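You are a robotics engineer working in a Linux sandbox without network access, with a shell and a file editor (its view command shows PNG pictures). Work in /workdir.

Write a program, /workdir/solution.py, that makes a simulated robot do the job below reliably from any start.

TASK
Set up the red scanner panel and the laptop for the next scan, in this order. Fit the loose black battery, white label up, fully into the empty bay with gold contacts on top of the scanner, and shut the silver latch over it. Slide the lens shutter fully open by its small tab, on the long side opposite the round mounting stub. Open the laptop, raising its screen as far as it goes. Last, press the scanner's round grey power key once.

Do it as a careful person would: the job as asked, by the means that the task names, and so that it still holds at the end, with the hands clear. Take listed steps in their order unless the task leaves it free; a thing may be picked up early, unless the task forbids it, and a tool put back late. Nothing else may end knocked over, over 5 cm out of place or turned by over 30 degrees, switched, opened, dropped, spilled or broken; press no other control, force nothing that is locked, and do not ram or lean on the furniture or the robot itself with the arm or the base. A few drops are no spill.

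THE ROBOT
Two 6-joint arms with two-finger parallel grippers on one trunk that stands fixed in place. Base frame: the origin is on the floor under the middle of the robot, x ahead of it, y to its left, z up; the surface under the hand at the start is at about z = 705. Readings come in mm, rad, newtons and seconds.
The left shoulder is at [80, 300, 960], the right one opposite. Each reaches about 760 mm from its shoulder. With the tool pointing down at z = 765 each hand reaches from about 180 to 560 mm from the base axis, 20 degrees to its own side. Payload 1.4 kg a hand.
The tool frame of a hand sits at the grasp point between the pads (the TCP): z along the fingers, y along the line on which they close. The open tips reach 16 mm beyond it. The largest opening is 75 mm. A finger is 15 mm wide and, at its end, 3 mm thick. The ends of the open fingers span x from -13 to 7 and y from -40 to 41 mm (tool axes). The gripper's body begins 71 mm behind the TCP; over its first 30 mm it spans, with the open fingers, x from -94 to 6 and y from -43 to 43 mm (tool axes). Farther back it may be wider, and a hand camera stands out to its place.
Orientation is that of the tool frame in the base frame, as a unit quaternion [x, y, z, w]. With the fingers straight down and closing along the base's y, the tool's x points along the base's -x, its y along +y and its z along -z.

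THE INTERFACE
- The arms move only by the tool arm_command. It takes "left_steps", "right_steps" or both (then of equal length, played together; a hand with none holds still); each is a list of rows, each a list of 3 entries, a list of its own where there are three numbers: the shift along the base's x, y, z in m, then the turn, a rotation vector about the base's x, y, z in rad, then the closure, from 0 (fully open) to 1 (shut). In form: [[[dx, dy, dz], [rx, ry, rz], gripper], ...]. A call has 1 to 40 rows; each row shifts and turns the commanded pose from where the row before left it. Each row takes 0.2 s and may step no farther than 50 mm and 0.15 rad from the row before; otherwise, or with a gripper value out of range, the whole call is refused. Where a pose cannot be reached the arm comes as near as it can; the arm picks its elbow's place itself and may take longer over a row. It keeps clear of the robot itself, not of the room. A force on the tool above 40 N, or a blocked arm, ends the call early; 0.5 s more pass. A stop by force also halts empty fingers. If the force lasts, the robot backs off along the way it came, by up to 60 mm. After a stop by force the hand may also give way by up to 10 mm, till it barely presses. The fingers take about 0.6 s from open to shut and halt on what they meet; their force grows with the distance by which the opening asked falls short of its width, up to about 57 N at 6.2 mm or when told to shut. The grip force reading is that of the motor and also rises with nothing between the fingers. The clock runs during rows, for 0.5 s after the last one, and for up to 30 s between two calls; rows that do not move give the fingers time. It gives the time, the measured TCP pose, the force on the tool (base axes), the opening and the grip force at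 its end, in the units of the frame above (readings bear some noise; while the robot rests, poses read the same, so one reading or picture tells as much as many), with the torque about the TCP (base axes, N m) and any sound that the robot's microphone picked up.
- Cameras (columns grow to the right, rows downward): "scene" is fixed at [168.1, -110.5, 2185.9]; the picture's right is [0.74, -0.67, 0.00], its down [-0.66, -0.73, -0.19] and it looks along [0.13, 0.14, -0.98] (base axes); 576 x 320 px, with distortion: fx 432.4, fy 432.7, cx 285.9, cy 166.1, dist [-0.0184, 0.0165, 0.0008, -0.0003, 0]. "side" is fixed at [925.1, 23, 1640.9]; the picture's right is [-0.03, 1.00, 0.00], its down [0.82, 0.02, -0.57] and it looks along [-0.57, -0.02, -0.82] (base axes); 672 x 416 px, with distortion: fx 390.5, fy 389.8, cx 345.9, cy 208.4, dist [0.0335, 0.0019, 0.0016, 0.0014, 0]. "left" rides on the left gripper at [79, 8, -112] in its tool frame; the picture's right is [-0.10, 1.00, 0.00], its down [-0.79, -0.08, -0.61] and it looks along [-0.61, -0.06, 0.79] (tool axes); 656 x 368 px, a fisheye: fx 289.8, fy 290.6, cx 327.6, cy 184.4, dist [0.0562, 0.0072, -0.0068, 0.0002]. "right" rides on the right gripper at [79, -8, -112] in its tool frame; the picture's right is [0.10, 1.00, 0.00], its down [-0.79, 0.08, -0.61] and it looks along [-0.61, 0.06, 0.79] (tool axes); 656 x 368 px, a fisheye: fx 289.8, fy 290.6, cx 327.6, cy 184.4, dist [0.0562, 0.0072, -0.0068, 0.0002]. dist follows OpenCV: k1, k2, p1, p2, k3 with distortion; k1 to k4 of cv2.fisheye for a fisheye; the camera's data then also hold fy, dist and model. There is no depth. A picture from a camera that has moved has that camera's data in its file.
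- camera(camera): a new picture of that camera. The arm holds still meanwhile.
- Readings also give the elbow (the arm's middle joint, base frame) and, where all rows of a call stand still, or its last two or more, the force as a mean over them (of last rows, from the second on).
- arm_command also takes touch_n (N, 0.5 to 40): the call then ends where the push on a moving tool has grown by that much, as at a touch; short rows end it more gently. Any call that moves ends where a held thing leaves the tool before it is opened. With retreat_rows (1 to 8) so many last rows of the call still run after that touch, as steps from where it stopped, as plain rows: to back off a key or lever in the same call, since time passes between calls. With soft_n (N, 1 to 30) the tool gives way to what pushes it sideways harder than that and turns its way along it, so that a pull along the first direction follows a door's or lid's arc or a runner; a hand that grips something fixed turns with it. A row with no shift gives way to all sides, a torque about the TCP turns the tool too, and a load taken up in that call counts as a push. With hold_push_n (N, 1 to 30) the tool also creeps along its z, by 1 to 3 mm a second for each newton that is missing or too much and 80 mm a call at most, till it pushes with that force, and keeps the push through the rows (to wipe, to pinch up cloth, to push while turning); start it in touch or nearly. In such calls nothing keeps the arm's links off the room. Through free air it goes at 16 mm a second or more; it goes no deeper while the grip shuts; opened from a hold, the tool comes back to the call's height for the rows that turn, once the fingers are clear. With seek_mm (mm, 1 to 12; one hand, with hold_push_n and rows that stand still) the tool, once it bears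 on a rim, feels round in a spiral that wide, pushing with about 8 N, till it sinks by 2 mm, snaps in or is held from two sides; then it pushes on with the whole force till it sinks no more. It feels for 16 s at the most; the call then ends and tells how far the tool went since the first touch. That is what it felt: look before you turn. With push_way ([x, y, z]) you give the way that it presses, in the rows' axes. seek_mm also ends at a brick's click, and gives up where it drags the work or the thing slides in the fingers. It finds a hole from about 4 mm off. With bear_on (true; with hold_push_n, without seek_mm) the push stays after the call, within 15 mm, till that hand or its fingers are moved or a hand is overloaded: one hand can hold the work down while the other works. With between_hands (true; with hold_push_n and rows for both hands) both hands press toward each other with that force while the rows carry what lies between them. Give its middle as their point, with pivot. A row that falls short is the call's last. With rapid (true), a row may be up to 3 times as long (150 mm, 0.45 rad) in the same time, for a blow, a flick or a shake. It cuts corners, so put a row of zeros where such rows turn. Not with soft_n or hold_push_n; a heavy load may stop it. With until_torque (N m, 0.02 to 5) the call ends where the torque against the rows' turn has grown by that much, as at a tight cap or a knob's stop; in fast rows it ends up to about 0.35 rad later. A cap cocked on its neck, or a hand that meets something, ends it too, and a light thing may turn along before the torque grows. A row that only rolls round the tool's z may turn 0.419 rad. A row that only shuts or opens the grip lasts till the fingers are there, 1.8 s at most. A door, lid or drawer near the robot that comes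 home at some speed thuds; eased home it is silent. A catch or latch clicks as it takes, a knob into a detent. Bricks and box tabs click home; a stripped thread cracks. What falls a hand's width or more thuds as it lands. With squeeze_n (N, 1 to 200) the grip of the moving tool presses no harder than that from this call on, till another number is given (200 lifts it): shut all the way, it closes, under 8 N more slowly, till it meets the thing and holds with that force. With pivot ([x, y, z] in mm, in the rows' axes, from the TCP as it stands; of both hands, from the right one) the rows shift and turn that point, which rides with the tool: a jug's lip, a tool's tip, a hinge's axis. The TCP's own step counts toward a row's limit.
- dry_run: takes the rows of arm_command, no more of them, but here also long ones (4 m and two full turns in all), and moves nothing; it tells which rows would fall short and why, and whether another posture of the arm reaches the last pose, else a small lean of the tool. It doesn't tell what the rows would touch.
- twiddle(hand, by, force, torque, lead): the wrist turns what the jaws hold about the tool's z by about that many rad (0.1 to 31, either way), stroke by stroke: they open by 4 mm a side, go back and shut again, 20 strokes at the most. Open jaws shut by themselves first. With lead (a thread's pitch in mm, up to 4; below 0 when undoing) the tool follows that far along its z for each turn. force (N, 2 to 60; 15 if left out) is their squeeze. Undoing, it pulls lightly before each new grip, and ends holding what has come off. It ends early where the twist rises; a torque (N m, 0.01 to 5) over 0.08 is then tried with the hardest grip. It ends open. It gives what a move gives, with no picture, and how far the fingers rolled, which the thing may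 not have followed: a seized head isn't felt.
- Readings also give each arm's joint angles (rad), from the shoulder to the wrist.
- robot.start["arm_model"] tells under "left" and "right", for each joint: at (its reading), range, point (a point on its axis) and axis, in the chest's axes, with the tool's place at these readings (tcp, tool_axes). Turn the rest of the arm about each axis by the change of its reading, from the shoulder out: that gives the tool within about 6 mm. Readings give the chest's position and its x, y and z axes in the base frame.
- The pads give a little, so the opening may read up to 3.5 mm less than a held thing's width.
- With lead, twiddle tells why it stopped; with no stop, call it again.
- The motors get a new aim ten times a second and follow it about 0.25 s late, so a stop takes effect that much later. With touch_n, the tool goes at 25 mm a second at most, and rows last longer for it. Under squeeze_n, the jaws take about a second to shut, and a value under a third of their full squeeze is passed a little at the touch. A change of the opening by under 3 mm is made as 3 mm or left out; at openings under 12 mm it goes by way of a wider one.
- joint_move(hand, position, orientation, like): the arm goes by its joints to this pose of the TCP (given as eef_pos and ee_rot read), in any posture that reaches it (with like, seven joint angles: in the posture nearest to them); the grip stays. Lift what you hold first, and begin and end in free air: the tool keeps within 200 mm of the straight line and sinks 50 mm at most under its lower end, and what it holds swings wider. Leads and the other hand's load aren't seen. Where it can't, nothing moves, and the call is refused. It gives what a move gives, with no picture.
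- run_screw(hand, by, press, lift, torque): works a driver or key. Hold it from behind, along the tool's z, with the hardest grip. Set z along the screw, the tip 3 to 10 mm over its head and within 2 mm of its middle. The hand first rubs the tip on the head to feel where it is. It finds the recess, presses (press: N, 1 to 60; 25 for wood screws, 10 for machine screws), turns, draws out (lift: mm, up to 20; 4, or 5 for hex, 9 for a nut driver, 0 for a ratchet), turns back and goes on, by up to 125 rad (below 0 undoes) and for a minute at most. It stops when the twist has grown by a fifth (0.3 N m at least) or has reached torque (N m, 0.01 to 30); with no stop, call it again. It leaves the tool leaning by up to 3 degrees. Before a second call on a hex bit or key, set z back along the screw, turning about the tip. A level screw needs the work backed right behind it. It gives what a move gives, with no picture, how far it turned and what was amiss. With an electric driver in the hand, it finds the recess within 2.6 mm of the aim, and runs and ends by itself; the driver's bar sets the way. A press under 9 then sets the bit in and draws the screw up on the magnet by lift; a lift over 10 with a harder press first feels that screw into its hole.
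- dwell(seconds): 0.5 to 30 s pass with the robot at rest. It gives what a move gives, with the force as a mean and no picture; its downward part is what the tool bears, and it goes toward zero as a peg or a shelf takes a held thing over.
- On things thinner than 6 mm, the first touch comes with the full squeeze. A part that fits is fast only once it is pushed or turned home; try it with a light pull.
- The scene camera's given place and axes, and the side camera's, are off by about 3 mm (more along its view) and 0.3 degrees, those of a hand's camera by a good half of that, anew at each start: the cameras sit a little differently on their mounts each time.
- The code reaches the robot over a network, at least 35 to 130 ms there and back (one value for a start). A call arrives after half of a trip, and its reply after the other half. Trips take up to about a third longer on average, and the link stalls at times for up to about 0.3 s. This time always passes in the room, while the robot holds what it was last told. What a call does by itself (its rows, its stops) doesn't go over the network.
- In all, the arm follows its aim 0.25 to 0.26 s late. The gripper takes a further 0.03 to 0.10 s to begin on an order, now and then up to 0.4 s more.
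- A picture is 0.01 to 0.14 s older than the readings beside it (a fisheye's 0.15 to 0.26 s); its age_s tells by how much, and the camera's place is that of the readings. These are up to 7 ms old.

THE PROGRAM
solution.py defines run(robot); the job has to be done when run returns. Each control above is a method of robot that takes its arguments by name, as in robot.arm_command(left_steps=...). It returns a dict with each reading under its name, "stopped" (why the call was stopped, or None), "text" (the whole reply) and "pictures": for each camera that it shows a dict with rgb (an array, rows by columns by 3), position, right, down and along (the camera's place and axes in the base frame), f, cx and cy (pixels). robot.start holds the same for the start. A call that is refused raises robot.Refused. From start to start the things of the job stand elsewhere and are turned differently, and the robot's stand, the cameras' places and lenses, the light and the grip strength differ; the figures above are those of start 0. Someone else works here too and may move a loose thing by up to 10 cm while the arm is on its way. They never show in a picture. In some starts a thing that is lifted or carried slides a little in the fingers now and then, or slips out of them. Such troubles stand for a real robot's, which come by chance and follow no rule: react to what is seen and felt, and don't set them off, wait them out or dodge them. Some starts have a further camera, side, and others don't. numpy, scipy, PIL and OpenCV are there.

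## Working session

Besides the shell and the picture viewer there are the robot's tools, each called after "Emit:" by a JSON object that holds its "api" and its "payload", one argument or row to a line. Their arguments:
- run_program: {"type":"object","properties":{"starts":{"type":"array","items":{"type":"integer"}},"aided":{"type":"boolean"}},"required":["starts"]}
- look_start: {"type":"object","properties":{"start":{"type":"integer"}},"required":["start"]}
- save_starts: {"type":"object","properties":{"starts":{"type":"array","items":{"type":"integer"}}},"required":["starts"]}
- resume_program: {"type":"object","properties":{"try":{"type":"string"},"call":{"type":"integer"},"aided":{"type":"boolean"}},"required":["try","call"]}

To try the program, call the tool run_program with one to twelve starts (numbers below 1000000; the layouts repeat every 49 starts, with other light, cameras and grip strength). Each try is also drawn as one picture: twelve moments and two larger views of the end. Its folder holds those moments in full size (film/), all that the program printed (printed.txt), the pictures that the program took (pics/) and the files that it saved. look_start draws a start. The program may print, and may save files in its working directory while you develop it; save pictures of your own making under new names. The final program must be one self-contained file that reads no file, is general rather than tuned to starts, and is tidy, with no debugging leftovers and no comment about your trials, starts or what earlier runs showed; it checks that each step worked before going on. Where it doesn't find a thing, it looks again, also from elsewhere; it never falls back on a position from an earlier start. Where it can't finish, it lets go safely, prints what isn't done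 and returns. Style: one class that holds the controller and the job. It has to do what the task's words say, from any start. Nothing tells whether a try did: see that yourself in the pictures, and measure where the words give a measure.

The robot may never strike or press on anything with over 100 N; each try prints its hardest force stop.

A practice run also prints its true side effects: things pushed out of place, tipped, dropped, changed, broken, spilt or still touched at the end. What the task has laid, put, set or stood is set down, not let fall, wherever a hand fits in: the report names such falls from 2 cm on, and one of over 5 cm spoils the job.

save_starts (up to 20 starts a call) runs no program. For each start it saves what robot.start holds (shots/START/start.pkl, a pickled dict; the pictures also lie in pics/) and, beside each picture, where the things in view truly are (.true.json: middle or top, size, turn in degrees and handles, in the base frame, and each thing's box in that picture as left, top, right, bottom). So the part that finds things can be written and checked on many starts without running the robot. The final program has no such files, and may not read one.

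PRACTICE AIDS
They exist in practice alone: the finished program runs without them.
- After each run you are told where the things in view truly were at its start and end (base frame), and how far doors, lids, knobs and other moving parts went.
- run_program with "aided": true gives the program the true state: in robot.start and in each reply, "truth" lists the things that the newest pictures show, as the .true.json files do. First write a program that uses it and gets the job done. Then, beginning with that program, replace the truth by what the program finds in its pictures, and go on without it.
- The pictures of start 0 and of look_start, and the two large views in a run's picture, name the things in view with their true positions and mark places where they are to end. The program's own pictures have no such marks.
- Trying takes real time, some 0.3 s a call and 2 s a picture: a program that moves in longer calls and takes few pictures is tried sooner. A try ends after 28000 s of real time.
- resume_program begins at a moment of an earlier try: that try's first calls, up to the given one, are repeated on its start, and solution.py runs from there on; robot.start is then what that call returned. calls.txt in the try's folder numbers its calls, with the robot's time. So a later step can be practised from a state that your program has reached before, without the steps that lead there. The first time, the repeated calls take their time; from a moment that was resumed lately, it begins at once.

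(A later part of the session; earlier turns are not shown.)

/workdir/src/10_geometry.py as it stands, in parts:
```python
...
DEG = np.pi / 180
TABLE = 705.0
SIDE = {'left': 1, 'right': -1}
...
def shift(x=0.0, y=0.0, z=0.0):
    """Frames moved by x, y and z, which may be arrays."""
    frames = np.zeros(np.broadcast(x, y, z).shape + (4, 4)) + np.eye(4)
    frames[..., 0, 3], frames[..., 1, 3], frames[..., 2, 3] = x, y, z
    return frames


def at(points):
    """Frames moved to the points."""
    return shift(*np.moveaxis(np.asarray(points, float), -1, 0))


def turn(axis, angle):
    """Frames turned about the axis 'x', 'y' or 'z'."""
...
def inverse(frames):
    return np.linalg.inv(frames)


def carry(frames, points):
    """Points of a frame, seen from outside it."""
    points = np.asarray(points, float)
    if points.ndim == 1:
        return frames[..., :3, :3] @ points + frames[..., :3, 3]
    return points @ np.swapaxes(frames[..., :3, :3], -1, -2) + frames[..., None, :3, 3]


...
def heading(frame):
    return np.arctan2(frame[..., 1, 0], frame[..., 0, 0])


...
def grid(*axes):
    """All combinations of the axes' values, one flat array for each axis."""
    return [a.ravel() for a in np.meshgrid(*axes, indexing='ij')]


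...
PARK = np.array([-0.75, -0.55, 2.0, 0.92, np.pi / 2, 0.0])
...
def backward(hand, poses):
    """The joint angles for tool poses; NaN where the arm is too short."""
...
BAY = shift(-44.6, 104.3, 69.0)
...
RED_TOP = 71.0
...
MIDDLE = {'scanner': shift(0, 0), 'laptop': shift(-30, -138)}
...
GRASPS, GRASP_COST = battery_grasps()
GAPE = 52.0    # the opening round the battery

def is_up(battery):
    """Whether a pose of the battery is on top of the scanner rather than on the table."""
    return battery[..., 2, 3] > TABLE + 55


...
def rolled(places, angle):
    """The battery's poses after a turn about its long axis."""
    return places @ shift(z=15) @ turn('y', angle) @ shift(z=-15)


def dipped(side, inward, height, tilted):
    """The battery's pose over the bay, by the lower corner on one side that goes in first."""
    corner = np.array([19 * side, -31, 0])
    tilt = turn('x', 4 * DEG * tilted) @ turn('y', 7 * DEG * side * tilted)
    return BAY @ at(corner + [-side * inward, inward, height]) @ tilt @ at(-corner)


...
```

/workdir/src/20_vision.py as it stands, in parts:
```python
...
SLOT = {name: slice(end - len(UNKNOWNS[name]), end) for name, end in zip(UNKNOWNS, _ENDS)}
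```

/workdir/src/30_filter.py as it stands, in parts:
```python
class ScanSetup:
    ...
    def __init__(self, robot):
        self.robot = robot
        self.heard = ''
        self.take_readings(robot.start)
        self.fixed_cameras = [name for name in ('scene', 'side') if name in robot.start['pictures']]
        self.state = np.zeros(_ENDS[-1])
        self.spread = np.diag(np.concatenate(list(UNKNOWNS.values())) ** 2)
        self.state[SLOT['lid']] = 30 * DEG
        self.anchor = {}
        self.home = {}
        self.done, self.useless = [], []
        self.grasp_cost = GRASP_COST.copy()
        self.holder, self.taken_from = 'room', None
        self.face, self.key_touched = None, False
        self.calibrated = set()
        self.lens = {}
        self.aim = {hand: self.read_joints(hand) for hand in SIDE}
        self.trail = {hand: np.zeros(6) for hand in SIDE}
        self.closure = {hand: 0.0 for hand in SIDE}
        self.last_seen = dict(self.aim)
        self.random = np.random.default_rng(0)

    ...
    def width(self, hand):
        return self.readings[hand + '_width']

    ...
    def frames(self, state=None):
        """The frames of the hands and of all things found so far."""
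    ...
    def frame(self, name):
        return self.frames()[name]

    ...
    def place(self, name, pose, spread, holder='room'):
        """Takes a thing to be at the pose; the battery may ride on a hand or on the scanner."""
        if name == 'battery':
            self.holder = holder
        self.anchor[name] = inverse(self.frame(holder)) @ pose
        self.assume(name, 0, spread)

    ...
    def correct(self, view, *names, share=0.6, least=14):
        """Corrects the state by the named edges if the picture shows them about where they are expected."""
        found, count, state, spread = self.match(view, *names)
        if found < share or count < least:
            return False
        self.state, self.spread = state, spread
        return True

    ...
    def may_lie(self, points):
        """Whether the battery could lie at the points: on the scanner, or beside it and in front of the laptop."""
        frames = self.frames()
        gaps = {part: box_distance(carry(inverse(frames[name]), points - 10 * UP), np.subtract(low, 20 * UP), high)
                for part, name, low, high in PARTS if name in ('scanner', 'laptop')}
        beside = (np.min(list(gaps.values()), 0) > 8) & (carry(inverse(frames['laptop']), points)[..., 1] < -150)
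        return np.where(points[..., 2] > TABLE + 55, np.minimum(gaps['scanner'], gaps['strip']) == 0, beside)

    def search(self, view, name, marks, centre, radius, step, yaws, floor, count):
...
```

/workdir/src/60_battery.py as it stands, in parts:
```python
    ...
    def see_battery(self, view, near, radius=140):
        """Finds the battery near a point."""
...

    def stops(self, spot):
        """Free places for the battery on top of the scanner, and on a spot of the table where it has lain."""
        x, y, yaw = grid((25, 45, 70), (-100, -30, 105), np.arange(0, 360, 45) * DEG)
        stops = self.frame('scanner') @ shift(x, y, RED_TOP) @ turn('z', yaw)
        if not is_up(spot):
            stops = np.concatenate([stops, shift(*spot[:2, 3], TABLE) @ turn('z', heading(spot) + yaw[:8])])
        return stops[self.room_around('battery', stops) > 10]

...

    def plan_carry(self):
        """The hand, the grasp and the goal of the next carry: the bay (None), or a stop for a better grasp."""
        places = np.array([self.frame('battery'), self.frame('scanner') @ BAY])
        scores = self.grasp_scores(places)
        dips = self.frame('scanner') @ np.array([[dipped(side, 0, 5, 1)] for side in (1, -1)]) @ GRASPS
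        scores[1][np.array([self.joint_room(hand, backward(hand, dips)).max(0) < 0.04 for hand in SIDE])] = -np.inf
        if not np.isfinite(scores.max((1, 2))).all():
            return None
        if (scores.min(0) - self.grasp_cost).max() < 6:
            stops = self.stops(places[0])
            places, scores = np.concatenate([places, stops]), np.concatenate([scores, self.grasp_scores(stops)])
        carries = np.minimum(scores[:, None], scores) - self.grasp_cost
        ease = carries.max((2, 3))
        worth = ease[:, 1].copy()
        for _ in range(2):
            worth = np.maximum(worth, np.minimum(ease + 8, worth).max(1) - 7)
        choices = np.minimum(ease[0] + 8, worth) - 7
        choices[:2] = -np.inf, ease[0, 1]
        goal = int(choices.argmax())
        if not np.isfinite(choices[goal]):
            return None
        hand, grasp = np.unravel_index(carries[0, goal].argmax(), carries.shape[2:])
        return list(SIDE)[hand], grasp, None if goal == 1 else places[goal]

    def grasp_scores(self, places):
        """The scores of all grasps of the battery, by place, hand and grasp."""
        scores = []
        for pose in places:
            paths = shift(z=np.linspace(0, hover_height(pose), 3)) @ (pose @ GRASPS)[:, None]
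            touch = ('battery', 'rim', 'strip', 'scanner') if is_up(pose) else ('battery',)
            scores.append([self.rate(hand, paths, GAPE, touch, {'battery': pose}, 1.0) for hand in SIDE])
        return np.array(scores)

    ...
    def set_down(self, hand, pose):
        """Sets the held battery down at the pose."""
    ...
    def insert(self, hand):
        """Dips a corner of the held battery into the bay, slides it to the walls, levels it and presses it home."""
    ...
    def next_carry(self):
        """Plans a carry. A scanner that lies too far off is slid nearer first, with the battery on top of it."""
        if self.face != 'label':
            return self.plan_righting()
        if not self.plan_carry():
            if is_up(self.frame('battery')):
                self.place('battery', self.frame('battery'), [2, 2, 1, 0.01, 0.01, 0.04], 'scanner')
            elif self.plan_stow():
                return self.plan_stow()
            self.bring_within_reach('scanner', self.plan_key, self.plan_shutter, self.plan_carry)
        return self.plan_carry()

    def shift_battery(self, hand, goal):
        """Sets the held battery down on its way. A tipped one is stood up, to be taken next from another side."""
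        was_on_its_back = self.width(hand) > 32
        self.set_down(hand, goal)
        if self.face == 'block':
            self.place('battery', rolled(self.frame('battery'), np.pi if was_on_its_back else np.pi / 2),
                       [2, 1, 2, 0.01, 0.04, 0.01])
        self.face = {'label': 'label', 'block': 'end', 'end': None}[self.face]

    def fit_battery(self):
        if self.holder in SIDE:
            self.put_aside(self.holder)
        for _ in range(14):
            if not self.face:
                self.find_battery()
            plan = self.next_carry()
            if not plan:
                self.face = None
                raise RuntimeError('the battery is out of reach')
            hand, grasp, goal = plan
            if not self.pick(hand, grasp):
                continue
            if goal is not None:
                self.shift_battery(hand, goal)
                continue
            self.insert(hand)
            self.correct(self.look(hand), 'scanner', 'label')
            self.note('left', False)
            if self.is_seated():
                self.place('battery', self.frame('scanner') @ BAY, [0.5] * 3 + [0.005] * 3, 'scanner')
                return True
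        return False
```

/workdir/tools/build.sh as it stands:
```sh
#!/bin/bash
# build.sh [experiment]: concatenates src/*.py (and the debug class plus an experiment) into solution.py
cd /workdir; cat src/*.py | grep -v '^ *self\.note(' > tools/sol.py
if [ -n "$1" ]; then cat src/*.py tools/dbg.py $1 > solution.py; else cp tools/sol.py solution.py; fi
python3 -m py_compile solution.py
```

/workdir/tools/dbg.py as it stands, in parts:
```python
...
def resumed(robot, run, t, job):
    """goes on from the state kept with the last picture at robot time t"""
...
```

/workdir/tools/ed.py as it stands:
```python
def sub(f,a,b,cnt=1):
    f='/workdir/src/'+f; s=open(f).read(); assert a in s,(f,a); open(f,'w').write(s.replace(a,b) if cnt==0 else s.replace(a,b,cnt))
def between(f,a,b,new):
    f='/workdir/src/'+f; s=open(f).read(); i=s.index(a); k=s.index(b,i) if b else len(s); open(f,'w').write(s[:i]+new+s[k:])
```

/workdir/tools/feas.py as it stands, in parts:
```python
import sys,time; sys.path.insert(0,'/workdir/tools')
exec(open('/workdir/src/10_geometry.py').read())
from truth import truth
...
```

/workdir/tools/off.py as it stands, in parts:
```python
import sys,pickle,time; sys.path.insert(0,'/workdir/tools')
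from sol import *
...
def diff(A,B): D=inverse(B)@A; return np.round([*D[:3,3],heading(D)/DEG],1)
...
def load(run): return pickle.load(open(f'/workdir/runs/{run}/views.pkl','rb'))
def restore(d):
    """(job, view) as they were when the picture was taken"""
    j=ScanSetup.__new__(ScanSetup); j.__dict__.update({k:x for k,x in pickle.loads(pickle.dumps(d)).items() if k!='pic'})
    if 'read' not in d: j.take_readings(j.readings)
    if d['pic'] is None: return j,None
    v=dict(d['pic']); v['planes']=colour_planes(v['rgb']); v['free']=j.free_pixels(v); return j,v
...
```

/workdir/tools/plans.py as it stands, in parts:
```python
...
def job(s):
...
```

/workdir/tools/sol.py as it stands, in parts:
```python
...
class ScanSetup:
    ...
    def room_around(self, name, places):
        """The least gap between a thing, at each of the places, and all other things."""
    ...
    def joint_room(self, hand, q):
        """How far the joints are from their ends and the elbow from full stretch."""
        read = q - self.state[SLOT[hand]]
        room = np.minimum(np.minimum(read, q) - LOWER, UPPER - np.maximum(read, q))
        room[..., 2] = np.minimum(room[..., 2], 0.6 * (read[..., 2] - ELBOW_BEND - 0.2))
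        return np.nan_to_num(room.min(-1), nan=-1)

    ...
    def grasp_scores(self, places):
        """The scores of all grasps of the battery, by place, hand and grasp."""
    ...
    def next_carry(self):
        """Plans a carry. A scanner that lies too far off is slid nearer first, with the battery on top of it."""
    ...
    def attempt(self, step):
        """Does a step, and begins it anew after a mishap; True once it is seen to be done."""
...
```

```bash
cd /workdir; cat > /tmp/t3.py <<'EOF'
from plans import job
for s in (0,2,3,5,8,10,12,14,17,18,22,24,28,29,32,36,38,47):
    j=job(s); B=j.frame('battery'); o='%2d'%s
    corners=np.array([B[:3,3],j.frame('scanner')[:3,3],(j.frame('laptop')@MIDDLE['laptop'])[:3,3]])
    for mode in (0,1):
        stops=j.stops(B)
        if mode:
            w=np.array([w for w in zip(*grid(range(5),range(5),range(5))) if sum(w)==4])/4
            extra=(at(w@corners)[:,None]@turn('z',np.arange(0,360,30)*DEG)).reshape(-1,4,4)
            stops=np.concatenate([stops,extra[j.room_around('battery',extra)>20]])
        ends = np.concatenate([stops @ shift(z=42) @ turn('x', side * np.pi / 2) @ shift(z=-15) for side in (1, -1)])
        laid=j.grasp_scores(stops).max(0); first=np.minimum(j.grasp_scores([B]),j.grasp_scores(ends)).max((1,2))
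        for a in (np.pi,np.pi/2):
            on=np.minimum(j.grasp_scores(rolled(ends,a)),laid).max((1,2)); o+='  %d:%3d %5.1f'%(a/DEG,np.isfinite(on+first).sum(),np.minimum(on,first).max())
        o+=' |'
    print(o,flush=True)
EOF
tools/py < /tmp/t3.py
```

```text
 0  180: 20  14.1  90: 13  14.0 |  180: 21  14.1  90: 17  14.0 |
 2  180: 12  14.1  90: 19  14.0 |  180: 16  14.1  90: 27  14.0 |
 3  180: 12  14.0  90:  8  10.5 |  180: 15  14.0  90:  8  10.5 |
 5  180: 12  14.0  90: 22  14.0 |  180: 12  14.0  90: 26  14.0 |
 8  180:  8   8.2  90: 14  14.0 |  180: 23  14.0  90: 38  14.0 |
10  180:  2   8.4  90:  6   8.4 |  180:  2   8.4  90:  6   8.4 |
12  180: 16  14.0  90: 23  14.0 |  180: 17  14.0  90: 26  14.0 |
14  180: 12  14.0  90: 22  14.0 |  180: 12  14.0  90: 23  14.0 |
17  180: 11   9.1  90: 37  14.1 |  180: 21  14.0  90: 59  14.3 |
18  180:  0  -inf  90: 21  14.8 |  180:  6  14.0  90: 42  14.8 |
22  180: 16  14.0  90: 17  14.0 |  180: 18  14.0  90: 24  14.0 |
24  180:  9  14.0  90: 24  14.0 |  180:  9  14.0  90: 32  14.0 |
28  180:  9  14.1  90: 22  14.1 |  180: 17  14.1  90: 34  14.1 |
29  180:  0  -inf  90: 15  14.1 |  180:  6  14.0  90: 39  14.1 |
32  180: 12  14.0  90: 26  14.0 |  180: 12  14.0  90: 27  14.0 |
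36  180:  2   8.2  90: 28  14.0 |  180: 15  14.0  90: 52  14.6 |
38  180: 14  14.0  90: 32  14.1 |  180: 14  14.0  90: 34  14.1 |
47  180:  0  -inf  90: 11  14.1 |  180:  6  14.0  90: 40  14.1 |
```

```bash
cd /workdir; cat > /tmp/e10.py <<'EOF'
import sys; sys.path.insert(0,'/workdir/tools')
from ed import *
between('60_battery.py','    def stops(','    def plan_carry(','''    def stops(self, spot, shares=(0,)):
        """Free places for the battery on top of the scanner, and on the table by shares of the way to the laptop."""
        x, y, yaw = grid((25, 45, 70), (-100, -30, 105), np.arange(0, 360, 45) * DEG)
        way = (self.frame('laptop') @ MIDDLE['laptop'] - spot)[:2, 3]
        stops = [self.frame('scanner') @ shift(x, y, RED_TOP) @ turn('z', yaw)]
        stops += [shift(*spot[:2, 3] + share * way, TABLE) @ turn('z', heading(spot) + yaw[:8]) for share in shares]
        stops = np.concatenate(stops)
        return stops[self.room_around('battery', stops) > 10]

    def plan_move(self, goals, worth=0.0):
        """The hand, the grasp and the goal of the best carry to one of the goals, which may differ in worth."""
        carries = np.minimum(self.grasp_scores([self.frame('battery')]), self.grasp_scores(goals)) - self.grasp_cost
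        carries += np.reshape(worth, (-1, 1, 1))
        goal, hand, grasp = np.unravel_index(carries.argmax(), carries.shape)
        return (list(SIDE)[hand], grasp, goals[goal]) if np.isfinite(carries.max()) else None

    def plan_stow(self):
        """A carry that lays the battery on top of the scanner."""
        return self.plan_move(self.stops(self.frame('battery'), ()))

    def plan_righting(self):
        """A carry that stands a tipped battery on its end, or that lays it down again from there."""
        stops = self.stops(self.frame('battery'), (0, 0.15, 0.3, 0.45))
        if self.face == 'end':
            return self.plan_move(stops)
        ends = np.concatenate([stops @ shift(z=42) @ turn('x', side * np.pi / 2) @ shift(z=-15) for side in (1, -1)])
        laid = self.grasp_scores(stops).max(0)
        onward = [np.minimum(self.grasp_scores(rolled(ends, angle)), laid).max((1, 2)) for angle in (np.pi, np.pi / 2)]
        return self.plan_move(ends, onward[0] + np.maximum(onward[1], -20) - 5 * is_up(ends))

''')
sub('30_filter.py','''        beside = (np.min(list(gaps.values()), 0) > 8) & (carry(inverse(frames['laptop']), points)[..., 1] < -150)
''','''        beside = (np.min(list(gaps.values()), 0) > 8) & (carry(inverse(frames['laptop']), points)[..., 1] < -150)
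        beside &= points[..., 0] > 150
''')
EOF
python3 /tmp/e10.py; tools/build.sh; tools/py <<'EOF'
from plans import job
def test(j):
    o=''
    for h in SIDE: j.read[h]=PARK.copy()
    j.face='block'; p=j.plan_righting()
    if not p: return ' NONE'
    P=lambda p:' %s%.0f/%.0f>%s'%(p[0][0],np.arcsin(-GRASPS[p[1]][2,0])/DEG,GRASPS[p[1]][1,3],np.int32(p[2][:3,3]))
    o+=P(p)
    for a in (np.pi,np.pi/2):
        j.place('battery',rolled(p[2],a),[1]*6); j.face='end'; r=j.plan_righting(); o+=P(r) if r else ' none'
    return o
V=load('040_start232')
j,v=restore(V[15]); j.face=None; j.correct(v,'scanner'); j.see_battery(v,np.array([400,-100,800])); print(test(j))
for s in (0,2,3,5,8,10,14,17,18,24,27,29,32,36,47):
    j=job(s); o=test(j); j.place('battery',j.frame('scanner')@shift(40,20,71)@turn('z',1.),[1]*6); print(s,o,'|',test(j))
EOF
```

```text
 NONE
0  l-10/0>[448 -65 818] r-20/0>[444 -50 776] l-30/10>[317 -98 776] |  r20/0>[451 -79 818] l-30/0>[312 -78 776] r-30/-10>[244 -93 776]
2  l-10/0>[444 -74 818] r-30/0>[445 -84 776] r-30/10>[ 447 -104  776] |  r-20/0>[444 -69 818] l-10/0>[373 -67 776] r-30/-10>[445 -84 776]
3  l-10/-20>[359  60 818] r-30/0>[301  27 776] l-30/0>[356  75 776] |  l-10/0>[359  60 818] r-30/0>[301  27 776] l-30/0>[356  75 776]
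5  l-20/0>[366 -21 818] r-30/10>[ 324 -212  776] r-30/0>[ 324 -212  776] |  r-30/0>[ 368 -126  818] l-30/-10>[341  -7 776] l-30/0>[ 323 -142  776]
8  r-30/-10>[354 -72 747] l-30/-10>[358 -47 705] r-30/-10>[369 -87 705] |  r40/10>[ 536 -120  818] l-10/0>[463  36 705] none
10  r-10/0>[420 -79 818] l-30/-10>[420 111 776] l-10/0>[400 -24 776] |  l20/0>[420  96 818] r-30/10>[400 -94 776] r-20/0>[400 -94 776]
14  l-30/0>[387 111 818] r-30/0>[307 145 776] l-30/0>[339 176 776] |  l40/0>[296 134 818] r-20/0>[307 145 776] r-30/-10>[307 145 776]
17  r-30/-10>[354 -72 747] l-30/-10>[358 -47 705] r-30/-10>[544 -92 776] |  r30/-20>[544 -77 818] l-20/-20>[471  59 705] r-10/0>[ 539 -227  776]
18  r-30/-10>[ 450 -135  747] l-30/-10>[464  27 705] r-30/-10>[ 465 -150  705] |  NONE
24  l-30/0>[385 -26 818] r-30/0>[354  24 776] r-20/0>[378 -13 776] |  l-10/-10>[351  10 818] r-20/0>[378 -13 776] l-20/0>[483  73 776]
27  r-30/-10>[ 450 -135  747] l-30/-10>[464  27 705] r-30/-10>[ 465 -150  705] |  NONE
29  r-30/-10>[ 450 -135  747] l-30/-10>[464  27 705] r-30/-10>[ 465 -150  705] |  NONE
32  l-30/0>[367 131 818] r-30/10>[427  28 776] r-20/0>[427  28 776] |  l-10/0>[354 205 818] r-30/10>[427  28 776] r-20/0>[427  28 776]
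36  r-30/-10>[354 -72 747] l-30/-10>[358 -47 705] r-30/-10>[ 546 -248  776] |  NONE
47  r-30/-10>[ 450 -135  747] l-30/-10>[464  27 705] r-30/-10>[ 465 -150  705] |  NONE
```

```bash
cd /workdir; tools/py <<'EOF'
from plans import job
V=load('040_start232')
j,v=restore(V[15]); j.face=None; j.correct(v,'scanner'); j.see_battery(v,np.array([400,-100,800]))
print(np.round(j.state[SLOT['left']]/DEG,1),np.round(j.state[SLOT['right']]/DEG,1),diff(j.frame('battery'),np.eye(4)),diff(j.frame('laptop'),np.eye(4)))
k=job(36); print(diff(k.frame('battery'),np.eye(4)),diff(k.frame('laptop'),np.eye(4)))
for j in (j,k):
    for h in SIDE: j.read[h]=PARK.copy()
    stops=j.stops(j.frame('battery'),(0,.15,.3,.45)); stops=stops[~is_up(stops)]; print(len(stops))
    ends = np.concatenate([stops @ shift(z=42) @ turn('x', side * np.pi / 2) @ shift(z=-15) for side in (1, -1)])
    laid=j.grasp_scores(stops).max(0); first=np.minimum(j.grasp_scores([j.frame('battery')]),j.grasp_scores(ends)).max((1,2))
    on=np.minimum(j.grasp_scores(rolled(ends,np.pi)),laid).max((1,2))
    for e,f,o in zip(ends,first,on):
        if np.isfinite(f) or np.isfinite(o): print('  ',np.int32(carry(e,[0,0,15])),round(np.arctan2(e[1,2],e[0,2])/DEG),int(e[2,1]),round(f,1),round(o,1),end=';')
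    print()
EOF
```

```text
[-0. -0. -0.  0. -0. -0.] [-1.3  0.7 -1.3  1.3 -0.1  1. ] [358.  -74.2 705.  170.9] [404.3 404.2 705.2   2.5]
[ 350. -150.  705.    0.] [405.1 403.  705.    3. ]
26
   [358 -74 747] 81 1 -inf 14.0;   [358 -74 747] -99 1 -inf 10.0;   [358 -74 747] -54 1 -inf 14.0;   [358 -74 747] -9 1 -inf 14.0;   [358 -74 747] 36 1 -inf 12.3;   [361 -23 747] 81 1 -inf 14.0;   [361 -23 747] -9 1 -inf 14.0;   [361 -23 747] 36 1 -inf 14.0;   [364  27 747] 81 1 -inf 14.0;   [364  27 747] 126 1 -inf 14.0;   [364  27 747] -54 1 14.0 -inf;   [364  27 747] -9 1 -inf 14.0;   [364  27 747] 36 1 -inf 14.3;   [358 -74 747] -99 -1 -inf 10.0;   [358 -74 747] -54 -1 -inf 14.0;   [358 -74 747] -9 -1 -inf 14.0;   [358 -74 747] 36 -1 -inf 12.3;   [358 -74 747] 81 -1 -inf 14.0;   [358 -74 747] -144 -1 7.3 -inf;   [361 -23 747] -9 -1 -inf 14.0;   [361 -23 747] 36 -1 -inf 14.0;   [361 -23 747] 81 -1 -inf 14.0;   [361 -23 747] -144 -1 14.0 -inf;   [364  27 747] -9 -1 -inf 14.0;   [364  27 747] 36 -1 -inf 14.3;   [364  27 747] 81 -1 -inf 14.0;   [364  27 747] 126 -1 -inf 14.0;   [364  27 747] -144 -1 14.3 -inf;
32
   [ 350 -150  747] -90 1 14.0 14.0;   [ 350 -150  747] -45 1 -inf 14.3;   [ 350 -150  747] 45 1 -inf 9.2;   [ 350 -150  747] 90 1 -inf 14.3;   [ 350 -150  747] 135 1 12.8 -inf;   [ 350 -150  747] -135 1 9.2 -inf;   [354 -87 747] -90 1 14.0 14.0;   [354 -87 747] -45 1 -inf 14.0;   [354 -87 747] 0 1 -inf 12.6;   [354 -87 747] 45 1 10.5 12.5;   [354 -87 747] 90 1 -inf 14.0;   [354 -87 747] 135 1 7.5 -inf;   [354 -87 747] 180 1 12.6 -inf;   [354 -87 747] -135 1 12.5 10.5;   [359 -25 747] -90 1 14.0 -inf;   [359 -25 747] 0 1 -inf 14.0;   [359 -25 747] 45 1 9.6 14.0;   [359 -25 747] 90 1 -inf 14.0;   [359 -25 747] 180 1 14.0 -inf;   [359 -25 747] -135 1 14.0 9.6;   [364  36 747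] -90 1 14.0 -inf;   [364  36 747] 0 1 -inf 14.0;   [364  36 747] 45 1 -inf 14.0;   [364  36 747] 90 1 -inf 14.0;   [364  36 747] 180 1 14.0 -inf;   [364  36 747] -135 1 14.0 -inf;   [ 350 -150  747] 90 -1 -inf 14.3;   [ 350 -150  747] 135 -1 14.3 -inf;   [ 350 -150  747] -135 -1 9.2 -inf;   [ 350 -150  747] -90 -1 14.3 14.0;   [ 350 -150  747] -45 -1 -inf 14.3;   [ 350 -150  747] 45 -1 -inf 9.2;   [354 -87 747] 90 -1 -inf 14.0;   [354 -87 747] 135 -1 14.0 -inf;   [354 -87 747] 180 -1 12.6 -inf;   [354 -87 747] -135 -1 12.5 10.5;   [354 -87 747] -90 -1 14.0 14.0;   [354 -87 747] -45 -1 -inf 14.0;   [354 -87 747] 0 -1 -inf 12.6;   [354 -87 747] 45 -1 -inf 12.5;   [359 -25 747] 90 -1 -inf 14.0;   [359 -25 747] 180 -1 14.0 -inf;   [359 -25 747] -135 -1 14.0 9.6;   [359 -25 747] -90 -1 14.0 -inf;   [359 -25 747] 0 -1 -inf 14.0;   [359 -25 747] 45 -1 -inf 14.0;   [364  36 747] 90 -1 -inf 14.0;   [364  36 747] 180 -1 14.0 -inf;   [364  36 747] -135 -1 14.0 -inf;   [364  36 747] -90 -1 14.0 -inf;   [364  36 747] 0 -1 -inf 14.0;   [364  36 747] 45 -1 -inf 14.0;
```

```bash
cd /workdir; tools/allplans > /tmp/plans_before.txt 2>&1 & 
sleep 1; cat > /tmp/e11.py <<'EOF'
import sys; sys.path.insert(0,'/workdir/tools')
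from ed import *
between('60_battery.py','    def plan_move(','    def grasp_scores(','''    def plan_chain(self, goals, scores, final):
        """The hand, the grasp and the goal of the first carry of the best chain that ends where final is finite.

        The scores are those of the grasps at the battery's place and then at each of the goals.
        """
        ease = np.array([(np.minimum(row, scores[1:]) - self.grasp_cost).max((1, 2)) for row in scores])
        choices = direct = np.minimum(ease, final)
        for _ in range(3):
            choices = np.maximum(direct, np.minimum(ease + 8, choices[1:].max(1)) - 7)
        goal = choices[0].argmax()
        carries = np.minimum(scores[0], scores[1 + goal]) - self.grasp_cost
        hand, grasp = np.unravel_index(carries.argmax(), carries.shape)
        return (list(SIDE)[hand], grasp, goals[goal]) if np.isfinite(choices[0, goal]) else None

    def plan_carry(self):
        """The next carry on the way to the bay: to the bay itself (None), or to a stop for a better grasp."""
        battery, scanner, stops = self.frame('battery'), self.frame('scanner'), []
        scores = self.grasp_scores([battery, scanner @ BAY])
        dips = scanner @ np.array([[dipped(side, 0, 5, 1)] for side in (1, -1)]) @ GRASPS
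        scores[1][np.array([self.joint_room(hand, backward(hand, dips)).max(0) < 0.04 for hand in SIDE])] = -np.inf
        if not np.isfinite(scores.max((1, 2))).all():
            return None
        if (scores.min(0) - self.grasp_cost).max() < 6:
            stops = self.stops(battery)
            scores = np.concatenate([scores, self.grasp_scores(stops)])
        return self.plan_chain([None, *stops], scores, [np.inf] + [-np.inf] * len(stops))

    def plan_stow(self, shares=()):
        """A carry that lays the battery down at any of its stops."""
        stops = self.stops(self.frame('battery'), shares)
        return self.plan_chain(stops, self.grasp_scores([self.frame('battery'), *stops]), np.inf)

    def plan_righting(self):
        """A carry toward standing a tipped battery on its end, such that it can then be taken from another side."""
        stops = self.stops(self.frame('battery'), TABLE_STOPS)
        scores = self.grasp_scores([self.frame('battery'), *stops])
        ends = np.concatenate([stops @ shift(z=42) @ turn('x', side * np.pi / 2) @ shift(z=-15) for side in (1, -1)])
        worth = np.min([np.minimum(self.grasp_scores(rolled(ends, angle)), scores.max(0)).max((1, 2))
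                        for angle in (np.pi, np.pi / 2)], 0) - 3 * is_up(ends)
        ends, worth = ends[worth > -np.inf], worth[worth > -np.inf]
        return self.plan_chain([*stops, *ends], np.array([*scores, *self.grasp_scores(ends)]),
                               [-np.inf] * len(stops) + list(worth))

''')
sub('60_battery.py','''        if self.face != 'label':
            return self.plan_righting()
''','''        if self.face != 'label':
            return self.plan_righting() if self.face == 'block' else self.plan_stow(TABLE_STOPS)
''')
sub('10_geometry.py','''GAPE = 52.0 ''','''TABLE_STOPS = (0, 0.15, 0.3, 0.45)    # shares of the way to the laptop at which a tipped battery may be set down
GAPE = 52.0 ''')
between('60_battery.py','''        if self.face == 'block':
            self.place('battery', rolled''','    def fit_battery(','''        if self.face == 'end':
            self.face = None
        elif goal[2, 2] < 0.5:
            pose = rolled(self.frame('battery'), np.pi if was_on_its_back else np.pi / 2)
            self.place('battery', pose, [2, 1, 2, 0.01, 0.04, 0.01])
            self.face = 'end'

''')
EOF
wait; cat /tmp/plans_before.txt | cut -c1-150 | head -60; python3 /tmp/e11.py
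```

```text
 0 l0 | lid l[-180 -219]@-90>[ 6 -45 14]=1.1 | back l[-172 -284]@90>[-0 2 0]=0.0
 1 l-10>stop r0 | lid l[-180 -219]@-90>[ 6 -45 14]=1.1(6s) | back l[-172 -284]@90>[-0 2 0]=0.0
 2 l-10>stop r0 | lid l[-180 -219]@-75>[ 18 -42 16]=1.1(6s) | back l[-120 -284]@104>[-1 1 3]=0.1
 3 l20
 4 l-10>stop r-10 | lid l[-180 -219]@-60>[ 12 -19 8]=0.5
 5 l-20>stop r-10 | lid l[-180 -219]@-60>[ 12 -19 8]=0.5
 6 r0 | lid l[-180 -219]@-90>[ 6 -45 14]=1.1(7s) | back l[-172 -284]@90>[-0 2 0]=0.0
 7 l-10>stop r0 | lid l[-180 -219]@-60>[ 12 -19 8]=0.5
 8 r0 | tab r[-105 0]@132>[-33 58 -25]=1.5(8s) | back r[-121 0]@-21>[ 26 11 -10]=0.6
 9 l0>stop r-10 | lid l[-180 -219]@-90>[ 6 -45 14]=1.1(6s) | back l[-172 -284]@90>[-0 2 0]=0.0
10 r-10>stop l10 | lid l[-180 -219]@-90>[ 4 -40 13]=0.9(8s) | back l[-172 -284]@62>[17 0 7]=0.4
11 l-20 | lid l[-180 -219]@-60>[ 12 -19 8]=0.5
12 l0>stop l0 | lid l[-180 -219]@-75>[ 18 -42 16]=1.1(7s) | back l[-120 -284]@104>[-1 1 3]=0.1
13 r-10>stop r0 | lid l[-180 -219]@-90>[ 6 -45 14]=1.1(5s) | back l[-172 -284]@90>[-0 2 0]=0.0
14 l-20>stop l20
15 l-20 | lid l[-180 -219]@-90>[ 6 -45 14]=1.1(6s) | back l[-172 -284]@90>[-0 2 0]=0.0
16 l0 | lid l[-180 -219]@-90>[ 6 -45 14]=1.1 | back l[-172 -284]@90>[-0 2 0]=0.0
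17 far[0 1 0] r-10>stop | bay l[126 11]@-20>[112 -68 -23]=2.6(32s) r0 | back r[126 45]@150>[ 28 -10 13]=0.7 l[ 123 -136]@166>[-5 -5 -1]=0.1
18 far[0 1 0] r40>stop | bay r[126 11]@-20>[ 173 -144 -40]=4.4(31s) r-10>stop r0 | back r[126 45]@150>[ 98 -57 1]=2.3 l[ 123 -136]@166>[ 39 -26 -27]=1
19 l-30>stop l0
20 r-10>stop r-10 | lid l[-180 -219]@-90>[ 6 -45 14]=1.1(6s) | back l[-172 -284]@90>[-0 2 0]=0.0
21 r-10>stop r0 | lid l[-180 -219]@-90>[ 6 -45 14]=1.1 | back l[-172 -284]@90>[-0 2 0]=0.0
22 l-10 | lid l[-180 -219]@-60>[ 31 -38 17]=1.2(7s) | back l[-120 -284]@104>[9 9 3]=0.2
23 l-10 | lid l[-180 -219]@-90>[ 6 -45 14]=1.1 | back l[-172 -284]@90>[-0 2 0]=0.0
24 l-30
25 l10 | lid l[-180 -219]@-90>[ 6 -45 14]=1.1 | back l[-172 -284]@90>[-0 2 0]=0.0
26 l-10>stop r-10 | lid l[-180 -219]@-90>[ 6 -45 14]=1.1(6s) | back l[-172 -284]@90>[-0 2 0]=0.0
27 far[1 0 0] r40>stop | bay r[-105 0]@168>[-200 87 -23]=4.4(14s) r10 | back r[-121 0]@-14>[-6 7 6]=0.2
28 r10 | lid l[-180 -219]@-90>[ 6 -45 14]=1.1(6s) | back l[-172 -284]@90>[-0 2 0]=0.0
29 far[0 1 0] r-30>stop | bay l[126 11]@-30>[ 67 -57 -20]=1.7(85s) r10>stop r40 | tab l[126 11]@20>[229 -37 -5]=4.6(18s) | back l[ 123 -136]@166>[157 
30 l-20>stop l20
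31 l0>stop r-10 | lid l[-180 -219]@-90>[ 6 -45 14]=1.1(5s) | back l[-172 -284]@90>[-0 2 0]=0.0
32 l-20>stop l20
33 l-30>stop l0
34 far[1 1 0] r-10>stop | bay r[126 11]@-30>[ 90 -90 -30]=2.4(8s) r0 | back l[ 123 -136]@166>[ 63 -54 -48]=1.9 r[-20 160]@-104>[ 29 -77 -35]=1.6 r[126
35 l-20 | lid l[-180 -219]@-90>[ 6 -45 14]=1.1(5s) | back l[-172 -284]@90>[-0 2 0]=0.0
36 r-30 | tab r[126 11]@20>[79 35 8]=1.7(27s) | back r[ 75 160]@-104>[74 -4 7]=1.5 l[ 123 -136]@180>[ 30 -0 -17]=0.7 r[-20 160]@-104>[ 21 -19 -10]=0.5
37 l0>stop r0 | lid l[-180 -219]@-75>[ 18 -42 16]=1.1(5s) | back l[-120 -284]@104>[-1 1 3]=0.1
38 l-30 | lid l[-180 -219]@-90>[ 4 -40 13]=0.9(5s) | back l[-172 -284]@90>[-0 2 0]=0.0
39 l-30
40 r-10>stop r-10 | lid l[-180 -219]@-90>[ 6 -45 14]=1.1(5s) | back l[-172 -284]@90>[-0 2 0]=0.0
41 l-20>stop l0 | lid l[-180 -219]@-60>[ 12 -19 8]=0.5
42 r10 | lid l[-180 -219]@-90>[ 6 -45 14]=1.1(6s) | back l[-172 -284]@90>[-0 2 0]=0.0
43 l-20 | lid l[-180 -219]@-60>[ 12 -19 8]=0.5
44 l-10 | lid l[-180 -219]@-90>[ 6 -45 14]=1.1(4s) | back l[-172 -284]@90>[-0 2 0]=0.0
45 l0 | lid l[-180 -219]@-60>[ 31 -38 17]=1.2(7s) | back l[-120 -284]@104>[9 9 3]=0.2
46 l0>stop r-10 | lid l[-180 -219]@-90>[ 6 -45 14]=1.1(5s) | back l[-172 -284]@90>[-0 2 0]=0.0
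48 r-10>stop r0 | lid l[-180 -219]@-90>[ 6 -45 14]=1.1(5s) | back l[-172 -284]@90>[-0 2 0]=0.0
```

```bash
cd /workdir; tools/build.sh; tools/py <<'EOF'
from plans import job
def test(j):
    o=''
    for h in SIDE: j.read[h]=PARK.copy()
    P=lambda p:' %s%.0f/%.0f>%s'%(p[0][0],np.arcsin(-GRASPS[p[1]][2,0])/DEG,GRASPS[p[1]][1,3],np.int32(p[2][:3,3]))
    for _ in range(4):
        j.face='block'; p=j.next_carry()
        if not p: return ' NONE'
        o+=P(p); j.place('battery',p[2],[1]*6)
        if p[2][2,2]<0.5: break
    for a in (np.pi,np.pi/2):
        j.place('battery',rolled(p[2],a),[1]*6); j.face='end'; r=j.next_carry(); o+=P(r) if r else ' none'
    return o
V=load('040_start232')
j,v=restore(V[15]); j.face=None; j.correct(v,'scanner'); j.see_battery(v,np.array([400,-100,800])); t=time.time(); print(test(j),time.time()-t)
for s in (0,3,8,10,14,17,18,27,29,36,47):
    j=job(s); o=test(j); j.place('battery',j.frame('scanner')@shift(40,20,71)@turn('z',1.),[1]*6); print(s,o,'|',test(j))
EOF
grep -n " 3[5-9]\.[0-9] s\| 40\.[0-9] s" runs/040_start232/calls.txt; cat exp/e15.py | head -20
```

```text
 NONE 3.623080015182495
0  l-10/0>[448 -65 818] r-20/0>[444 -50 776] l-30/10>[317 -98 776] |  r20/0>[451 -79 818] l-30/0>[312 -78 776] r-30/-10>[244 -93 776]
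3  l10/0>[356  75 776] r-30/0>[353  90 818] l-20/0>[356  75 776] r-30/0>[356  75 776] |  l-10/0>[359  60 818] r-30/0>[301  27 776] l-30/0>[356  75 776]
8  r-20/0>[ 536 -120  818] l-10/0>[463  36 705] l-10/0>[473  42 705] |  r30/0>[ 533 -135  776] r20/0>[465  44 705] l-10/0>[ 529 -149  818] r-10/0>[ 537 -115  776] l-10/0>[473  42 705]
10  r-10/0>[420 -79 818] l-30/-10>[420 111 776] l-10/0>[400 -24 776] |  l20/0>[445  96 818] r-30/10>[400 -94 776] r-30/0>[400 -94 776]
14  l-30/0>[387 111 818] r-30/0>[307 145 776] l-30/0>[339 176 776] |  r20/0>[307 145 776] r-10/0>[356 109 818] l-30/-10>[339 176 776] r-20/0>[307 145 776]
17  r-30/-10>[354 -72 747] l-30/-10>[358 -47 705] r-30/-10>[544 -92 776] |  r30/-20>[544 -77 818] l-20/-20>[471  59 705] r-10/0>[ 539 -227  776]
18  r-30/-10>[ 450 -135  747] l-30/-10>[464  27 705] r-30/-10>[ 465 -150  705] |  NONE
27  r-30/-10>[ 450 -135  747] l-30/-10>[464  27 705] r-30/-10>[ 465 -150  705] |  NONE
29  r-30/-10>[ 450 -135  747] l-30/-10>[464  27 705] r-30/-10>[ 465 -150  705] |  NONE
36  r-30/-10>[354 -72 747] l-30/-10>[358 -47 705] r-30/-10>[ 546 -248  776] |  NONE
47  r-30/-10>[ 450 -135  747] l-30/-10>[464  27 705] r-30/-10>[ 465 -150  705] |  NONE
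27:27 35.7 s arm_command
28:28 36.5 s arm_command
29:29 39.9 s arm_command
30:30 40.0 s camera
31:31 40.1 s camera
32:32 40.3 s camera
33:33 40.4 s camera
def run(robot): resumed(robot, '028_start132', 327.6, job)
def job(j):
    hand, pose = j.plan_key()
    j.closure[hand] = 1.0
    def peek():
        view = ScanSetup.look(j, hand); ScanSetup.correct(j, view, 'scanner')
        pixels = project(view, carry(inverse(j.camera_frame(view)) @ j.frame('scanner'), DISPLAY))
        blue = -sample(view['planes'][GOLD], pixels)[sample(view['free'], pixels) > 0.9]
        for camera in ('side', 'scene'):
            if len(blue) > 5: break
            view = ScanSetup.look(j, camera)
            pixels = project(view, carry(inverse(j.camera_frame(view)) @ j.frame('scanner'), DISPLAY))
            blue = -sample(view['planes'][GOLD], pixels)[sample(view['free'], pixels) > 0.9]
            print(camera, len(blue), np.median(blue))
        return np.median(blue) > 0.06
    def settle(pose, within, n):
        for _ in range(n):
            if j.miss(hand, pose) > within: j.play(hand, j.aims(hand, [pose]), 10, still=2)
    for n, way in enumerate('53' * 16):
        if n % 16 == 0:
```

```bash
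cd /workdir; cat > /tmp/e12.py <<'EOF'
import sys; sys.path.insert(0,'/workdir/tools')
from ed import *
sub('60_battery.py','''        worth = np.min([np.minimum(self.grasp_scores(rolled(ends, angle)), scores.max(0)).max((1, 2))
                        for angle in (np.pi, np.pi / 2)], 0) - 3 * is_up(ends)
''','''        worth = np.minimum(self.grasp_scores(rolled(ends, np.pi)), scores.max(0)).max((1, 2)) - 3 * is_up(ends)
''')
between('60_battery.py','    def shift_battery(','    def fit_battery(','''    def shift_battery(self, hand, goal):
        """Sets the held battery down on its way. If it is stood up, the width of the grip tells where its label is."""
        rolls = [np.pi] if self.width(hand) > 32 else [np.pi / 2, -np.pi / 2]
        self.set_down(hand, goal)
        if self.face == 'end':
            self.face = None
        elif goal[2, 2] < 0.5:
            self.face = 'end'
            for pose in rolled(self.frame('battery'), rolls):
                self.place('battery', pose, [2, 1, 2, 0.01, 0.04, 0.01])
                if self.next_carry():
                    break

''')
sub('60_battery.py','''        x, y, yaw = grid((25, 45, 70), (-100, -30, 105), np.arange(0, 360, 45) * DEG)
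''','''        x, y, yaw = grid((25, 45, 70), (-100, -30, 105), np.arange(0, 360, 45) * DEG)
        yaws = heading(spot) + np.arange(0, 360, 45 if len(shares) < 2 else 20) * DEG
''')
sub('60_battery.py',"turn('z', heading(spot) + yaw[:8]) for share","turn('z', yaws) for share")
EOF
python3 /tmp/e12.py; tools/build.sh; tools/py <<'EOF'
from plans import job
def test(j):
    o=''
    for h in SIDE: j.read[h]=PARK.copy()
    P=lambda p:' %s%.0f/%.0f>%s'%(p[0][0],np.arcsin(-GRASPS[p[1]][2,0])/DEG,GRASPS[p[1]][1,3],np.int32(p[2][:3,3]))
    for _ in range(4):
        j.face='block'; p=j.next_carry()
        if not p: return ' NONE'
        o+=P(p); j.place('battery',p[2],[1]*6)
        if p[2][2,2]<0.5: break
    for a in (np.pi,np.pi/2,-np.pi/2):
        j.place('battery',rolled(p[2],a),[1]*6); j.face='end'; r=j.next_carry(); o+=P(r) if r else ' none'
    return o
V=load('040_start232')
j,v=restore(V[15]); j.face=None; j.correct(v,'scanner'); j.see_battery(v,np.array([400,-100,800])); t=time.time(); print(test(j),time.time()-t)
for s in (0,3,8,18,36):
    j=job(s); o=test(j); j.place('battery',j.frame('scanner')@shift(40,20,71)@turn('z',1.),[1]*6); print(s,o,'|',test(j))
EOF
```

```text
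 r-10/0>[358 -74 705] r-30/-10>[360 -59 747] l-30/-20>[355 -88 705] r-30/-10>[375  25 705] none 8.693166017532349
0  l-10/0>[448 -65 818] r-20/0>[444 -50 776] l-30/10>[317 -98 776] none |  r20/0>[ 250 -122  818] l-30/0>[317 -98 776] none none
3  l30/0>[310  87 818] r-30/-10>[318  16 776] none none |  l-10/0>[359  60 818] r-30/0>[301  27 776] l-30/0>[356  75 776] none
8  r-20/0>[ 536 -120  818] l-10/0>[463  36 705] l-10/0>[473  42 705] none |  r30/0>[ 537 -115  776] r-10/0>[ 536 -120  818] l-10/0>[463  36 705] none l-10/0>[473  42 705]
18  r-30/-10>[ 455 -135  747] l-30/-10>[461  28 705] r-30/-10>[ 464 -155  705] none |  NONE
36  r-30/10>[ 350 -135  747] l-30/10>[364  27 705] none none |  NONE
```

```bash
cd /workdir; cat > /tmp/e13.py <<'EOF'
import sys; sys.path.insert(0,'/workdir/tools')
from ed import *
sub('60_battery.py','''        worth = np.minimum(self.grasp_scores(rolled(ends, np.pi)), scores.max(0)).max((1, 2)) - 3 * is_up(ends)
''','''        onward = np.max([self.grasp_scores(rolled(ends, angle)) for angle in self.rolls], 0)
        worth = np.minimum(onward, scores.max(0)).max((1, 2)) - 3 * is_up(ends)
''')
between('60_battery.py','    def shift_battery(','''        self.set_down(hand, goal)
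        if self.face == 'end':''','''    def shift_battery(self, hand, goal):
        """Sets the held battery down on its way. The width of the grip tells how far a tipped one is turned over."""
        rolls = [np.pi] if self.width(hand) > 32 else [np.pi / 2, -np.pi / 2]
        if self.face == 'block' and rolls != self.rolls:
            self.rolls, goal = rolls, self.taken_from
''')
sub('60_battery.py',"for pose in rolled(self.frame('battery'), rolls):","for pose in rolled(self.frame('battery'), self.rolls):")
sub('30_filter.py','self.face, self.key_touched = None, False','self.face, self.rolls, self.key_touched = None, [np.pi], False')
EOF
python3 /tmp/e13.py; cat > exp/e16.py <<'EOF'
def run(robot): resumed(robot, '040_start232', 39.9, job)
def job(j):
    j.face, j.rolls = None, [np.pi]
    print(j.attempt(j.fit_battery))
EOF
tools/build.sh exp/e16.py
```

```text
(no output)
```

Emit:
{"api": "resume_program", "payload": {
  "try": "040_start232",
  "call": 29
}}

```text
start 232: the program ran to its end; ended at 199 s after 91 calls; force stops 0; side effects: battery tipped; picture: runs/041_start232/film.png
truly, at the start (base frame, mm): red scanner panel middle [603.0, -156.0, 755.0], turned 162.0 degrees; battery latch middle [598.0, -210.0, 811.0], turned to 90.0 degrees (shut 0.0, open 90.0); lens shutter middle [488.0, -105.0, 742.0], slid to 0.0 (shut 0.0, open 34.0); laptop lid middle [410.0, 287.0, 815.0], turned to 30.0 degrees (shut 0.0, open 110.0); scanner power key middle [678.0, -52.0, 775.0], slid to -0.0 (shut 0.0, open 2.0); laptop space key middle [354.0, 248.0, 738.0], slid to -0.0 (shut 0.0, open 2.0); laptop middle [382.0, 264.0, 725.0], turned 3.0 degrees; laptop enter key middle [490.0, 292.0, 738.0], slid to -0.0 (shut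 0.0, open 2.0); battery pack middle [350.0, -150.0, 720.0], turned 0.0 degrees; laptop power key middle [584.0, 384.0, 738.0], slid to -0.0 (shut 0.0, open 2.0); keyboard enter key middle [481.0, 575.0, 807.0], slid to -0.0 (shut 0.0, open 2.0); keyboard middle [407.0, 588.0, 798.0], turned 0.0 degrees; scanner scan key middle [666.0, -90.0, 775.0], slid to -0.0 (shut 0.0, open 2.0); computer mouse middle [651.0, 563.0, 802.0], turned 8.0 degrees; monitor middle [461.0, 769.0, 1022.0], turned -10.0 degrees
truly, at the end (base frame, mm): red scanner panel middle [603.0, -156.0, 755.0], turned 162.0 degrees; battery latch middle [598.0, -210.0, 811.0], turned to 90.0 degrees (shut 0.0, open 90.0); lens shutter middle [488.0, -105.0, 742.0], slid to 0.0 (shut 0.0, open 34.0); laptop lid middle [410.0, 287.0, 815.0], turned to 30.0 degrees (shut 0.0, open 110.0); scanner power key middle [678.0, -52.0, 775.0], slid to -0.0 (shut 0.0, open 2.0); monitor middle [461.0, 769.0, 1022.0], turned -10.0 degrees; keyboard middle [407.0, 588.0, 798.0], turned 0.0 degrees; keyboard enter key middle [481.0, 575.0, 807.0], slid to -0.0 (shut 0.0, open 2.0)
truly, parts that move: battery latch turns from 0 (shut) to 90 (open) degrees: 90 at the start, 90 to 90 on the way, 90 at the end; lens shutter slides from 0 (shut) to 34 (open) mm: 0 at the start, 0 to 0 on the way, 0 at the end; laptop lid turns from 0 (shut) to 110 (open) degrees: 30 at the start, 30 to 30 on the way, 30 at the end; scanner power key slides from 0 (shut) to 2 (open) mm: -0 at the start, -0 to -0 on the way, -0 at the end; laptop space key slides from 0 (shut) to 2 (open) mm: -0 at the start, -0 to -0 on the way, -0 at the end; laptop enter key slides from 0 (shut) to 2 (open) mm: -0 at the start, -0 to -0 on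 the way, -0 at the end; laptop power key slides from 0 (shut) to 2 (open) mm: -0 at the start, -0 to -0 on the way, -0 at the end; keyboard enter key slides from 0 (shut) to 2 (open) mm: -0 at the start, -0 to -0 on the way, -0 at the end
```

```bash
cd /workdir; tools/pr 041_start232 170 | head -90
```

```text
/workdir/runs/041_start232
  see 0 right ('scanner',) 0.99 79 True
  detect right label False
  detect right label False
  detect right block False
  detect right block True
pick right pitch -10 [ 0.  0. 29.] battery at [357.4 -71.9 705.   -0.1   0.  171.3]
  see 1 right ('scanner',) 0.88 28 True
  see 1 right ('block',) 0.73 32 True
  see 2 right ('scanner',) 1.00 13 False
  see 2 right ('block',) 0.61 27 True
  see 3 right ('scanner',) 0.93 13 False
set down at [ 259.    -0.9    0.8   -0.    -0.  -130.5]
  see 4 right ('scanner',) 0.91 49 True
pick right pitch -30 [  0. -10.  28.] battery at [357.  -68.8 703.3   1.3   0.1  30.9]
  see 5 right ('scanner',) 0.94 48 True
  see 5 right ('block',) 0.64 23 True
  see 6 right ('scanner',) 0.00 0 False
  see 6 right ('block',) 0.50 18 False
  detect right label False
  detect right label False
  detect right block False
  detect right block False
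  see 7 right ('scanner',) 0.85 55 True
  detect right label False
  detect right label False
  detect right block False
  detect right block False
  detect scene label False
  detect scene block True
  see 10 right ('scanner',) 0.94 68 True
  detect right label False
  detect right label False
  detect right block False
  detect right block False
  detect side label False
  detect side block False
  see 11 right ('scanner',) 0.98 108 True
  detect right label False
  detect right label False
  detect right block False
  detect right block False
  see 12 right ('scanner',) 1.00 8 False
  detect right label False
  detect right label False
  detect right block False
  detect right block False
  see 13 right ('scanner',) 0.00 0 False
  detect right label False
  detect right label False
  detect right block False
  detect right block False
  see 14 right ('scanner',) 1.00 54 True
  detect right label False
  detect right label False
  detect right block False
  detect right block False
  see 15 right ('scanner',) 0.89 32 True
  detect right label False
  detect right label False
  detect right block True
pick right pitch -30 [ 0. 10. 28.] battery at [357.1 -71.3 705.    0.   -0.   31.3]
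  see 16 right ('scanner',) 1.00 8 False
  see 16 right ('block',) 0.64 23 True
  see 17 right ('scanner',) 0.00 0 False
  see 17 right ('block',) 0.64 23 True
  see 18 right ('scanner',) 0.00 0 False
set down at [254.7 -14.8  42.9  11.3 121.7 121.7]
Mishap: the battery slipped out of the fingers
  see 20 scene ('scanner',) 0.87 111 True
  see 20 side ('scanner',) 0.94 116 True
  see 22 scene ('laptop',) 0.86 43 True
  see 22 side ('laptop',) 0.96 46 True
  see 23 right ('scanner',) 0.97 76 True
  detect right label False
  detect right label False
  detect right block False
  detect right block True
Mishap: the battery is out of reach
  see 25 scene ('scanner',) 0.88 112 True
  see 25 side ('scanner',) 0.93 115 True
  see 27 scene ('laptop',) 0.84 42 True
  see 27 side ('laptop',) 0.98 47 True
  see 28 right ('scanner',) 0.88 36 True
  detect right label False
  detect right label False
  detect right block False
  detect right block False
  detect scene label False
  detect scene block True
```

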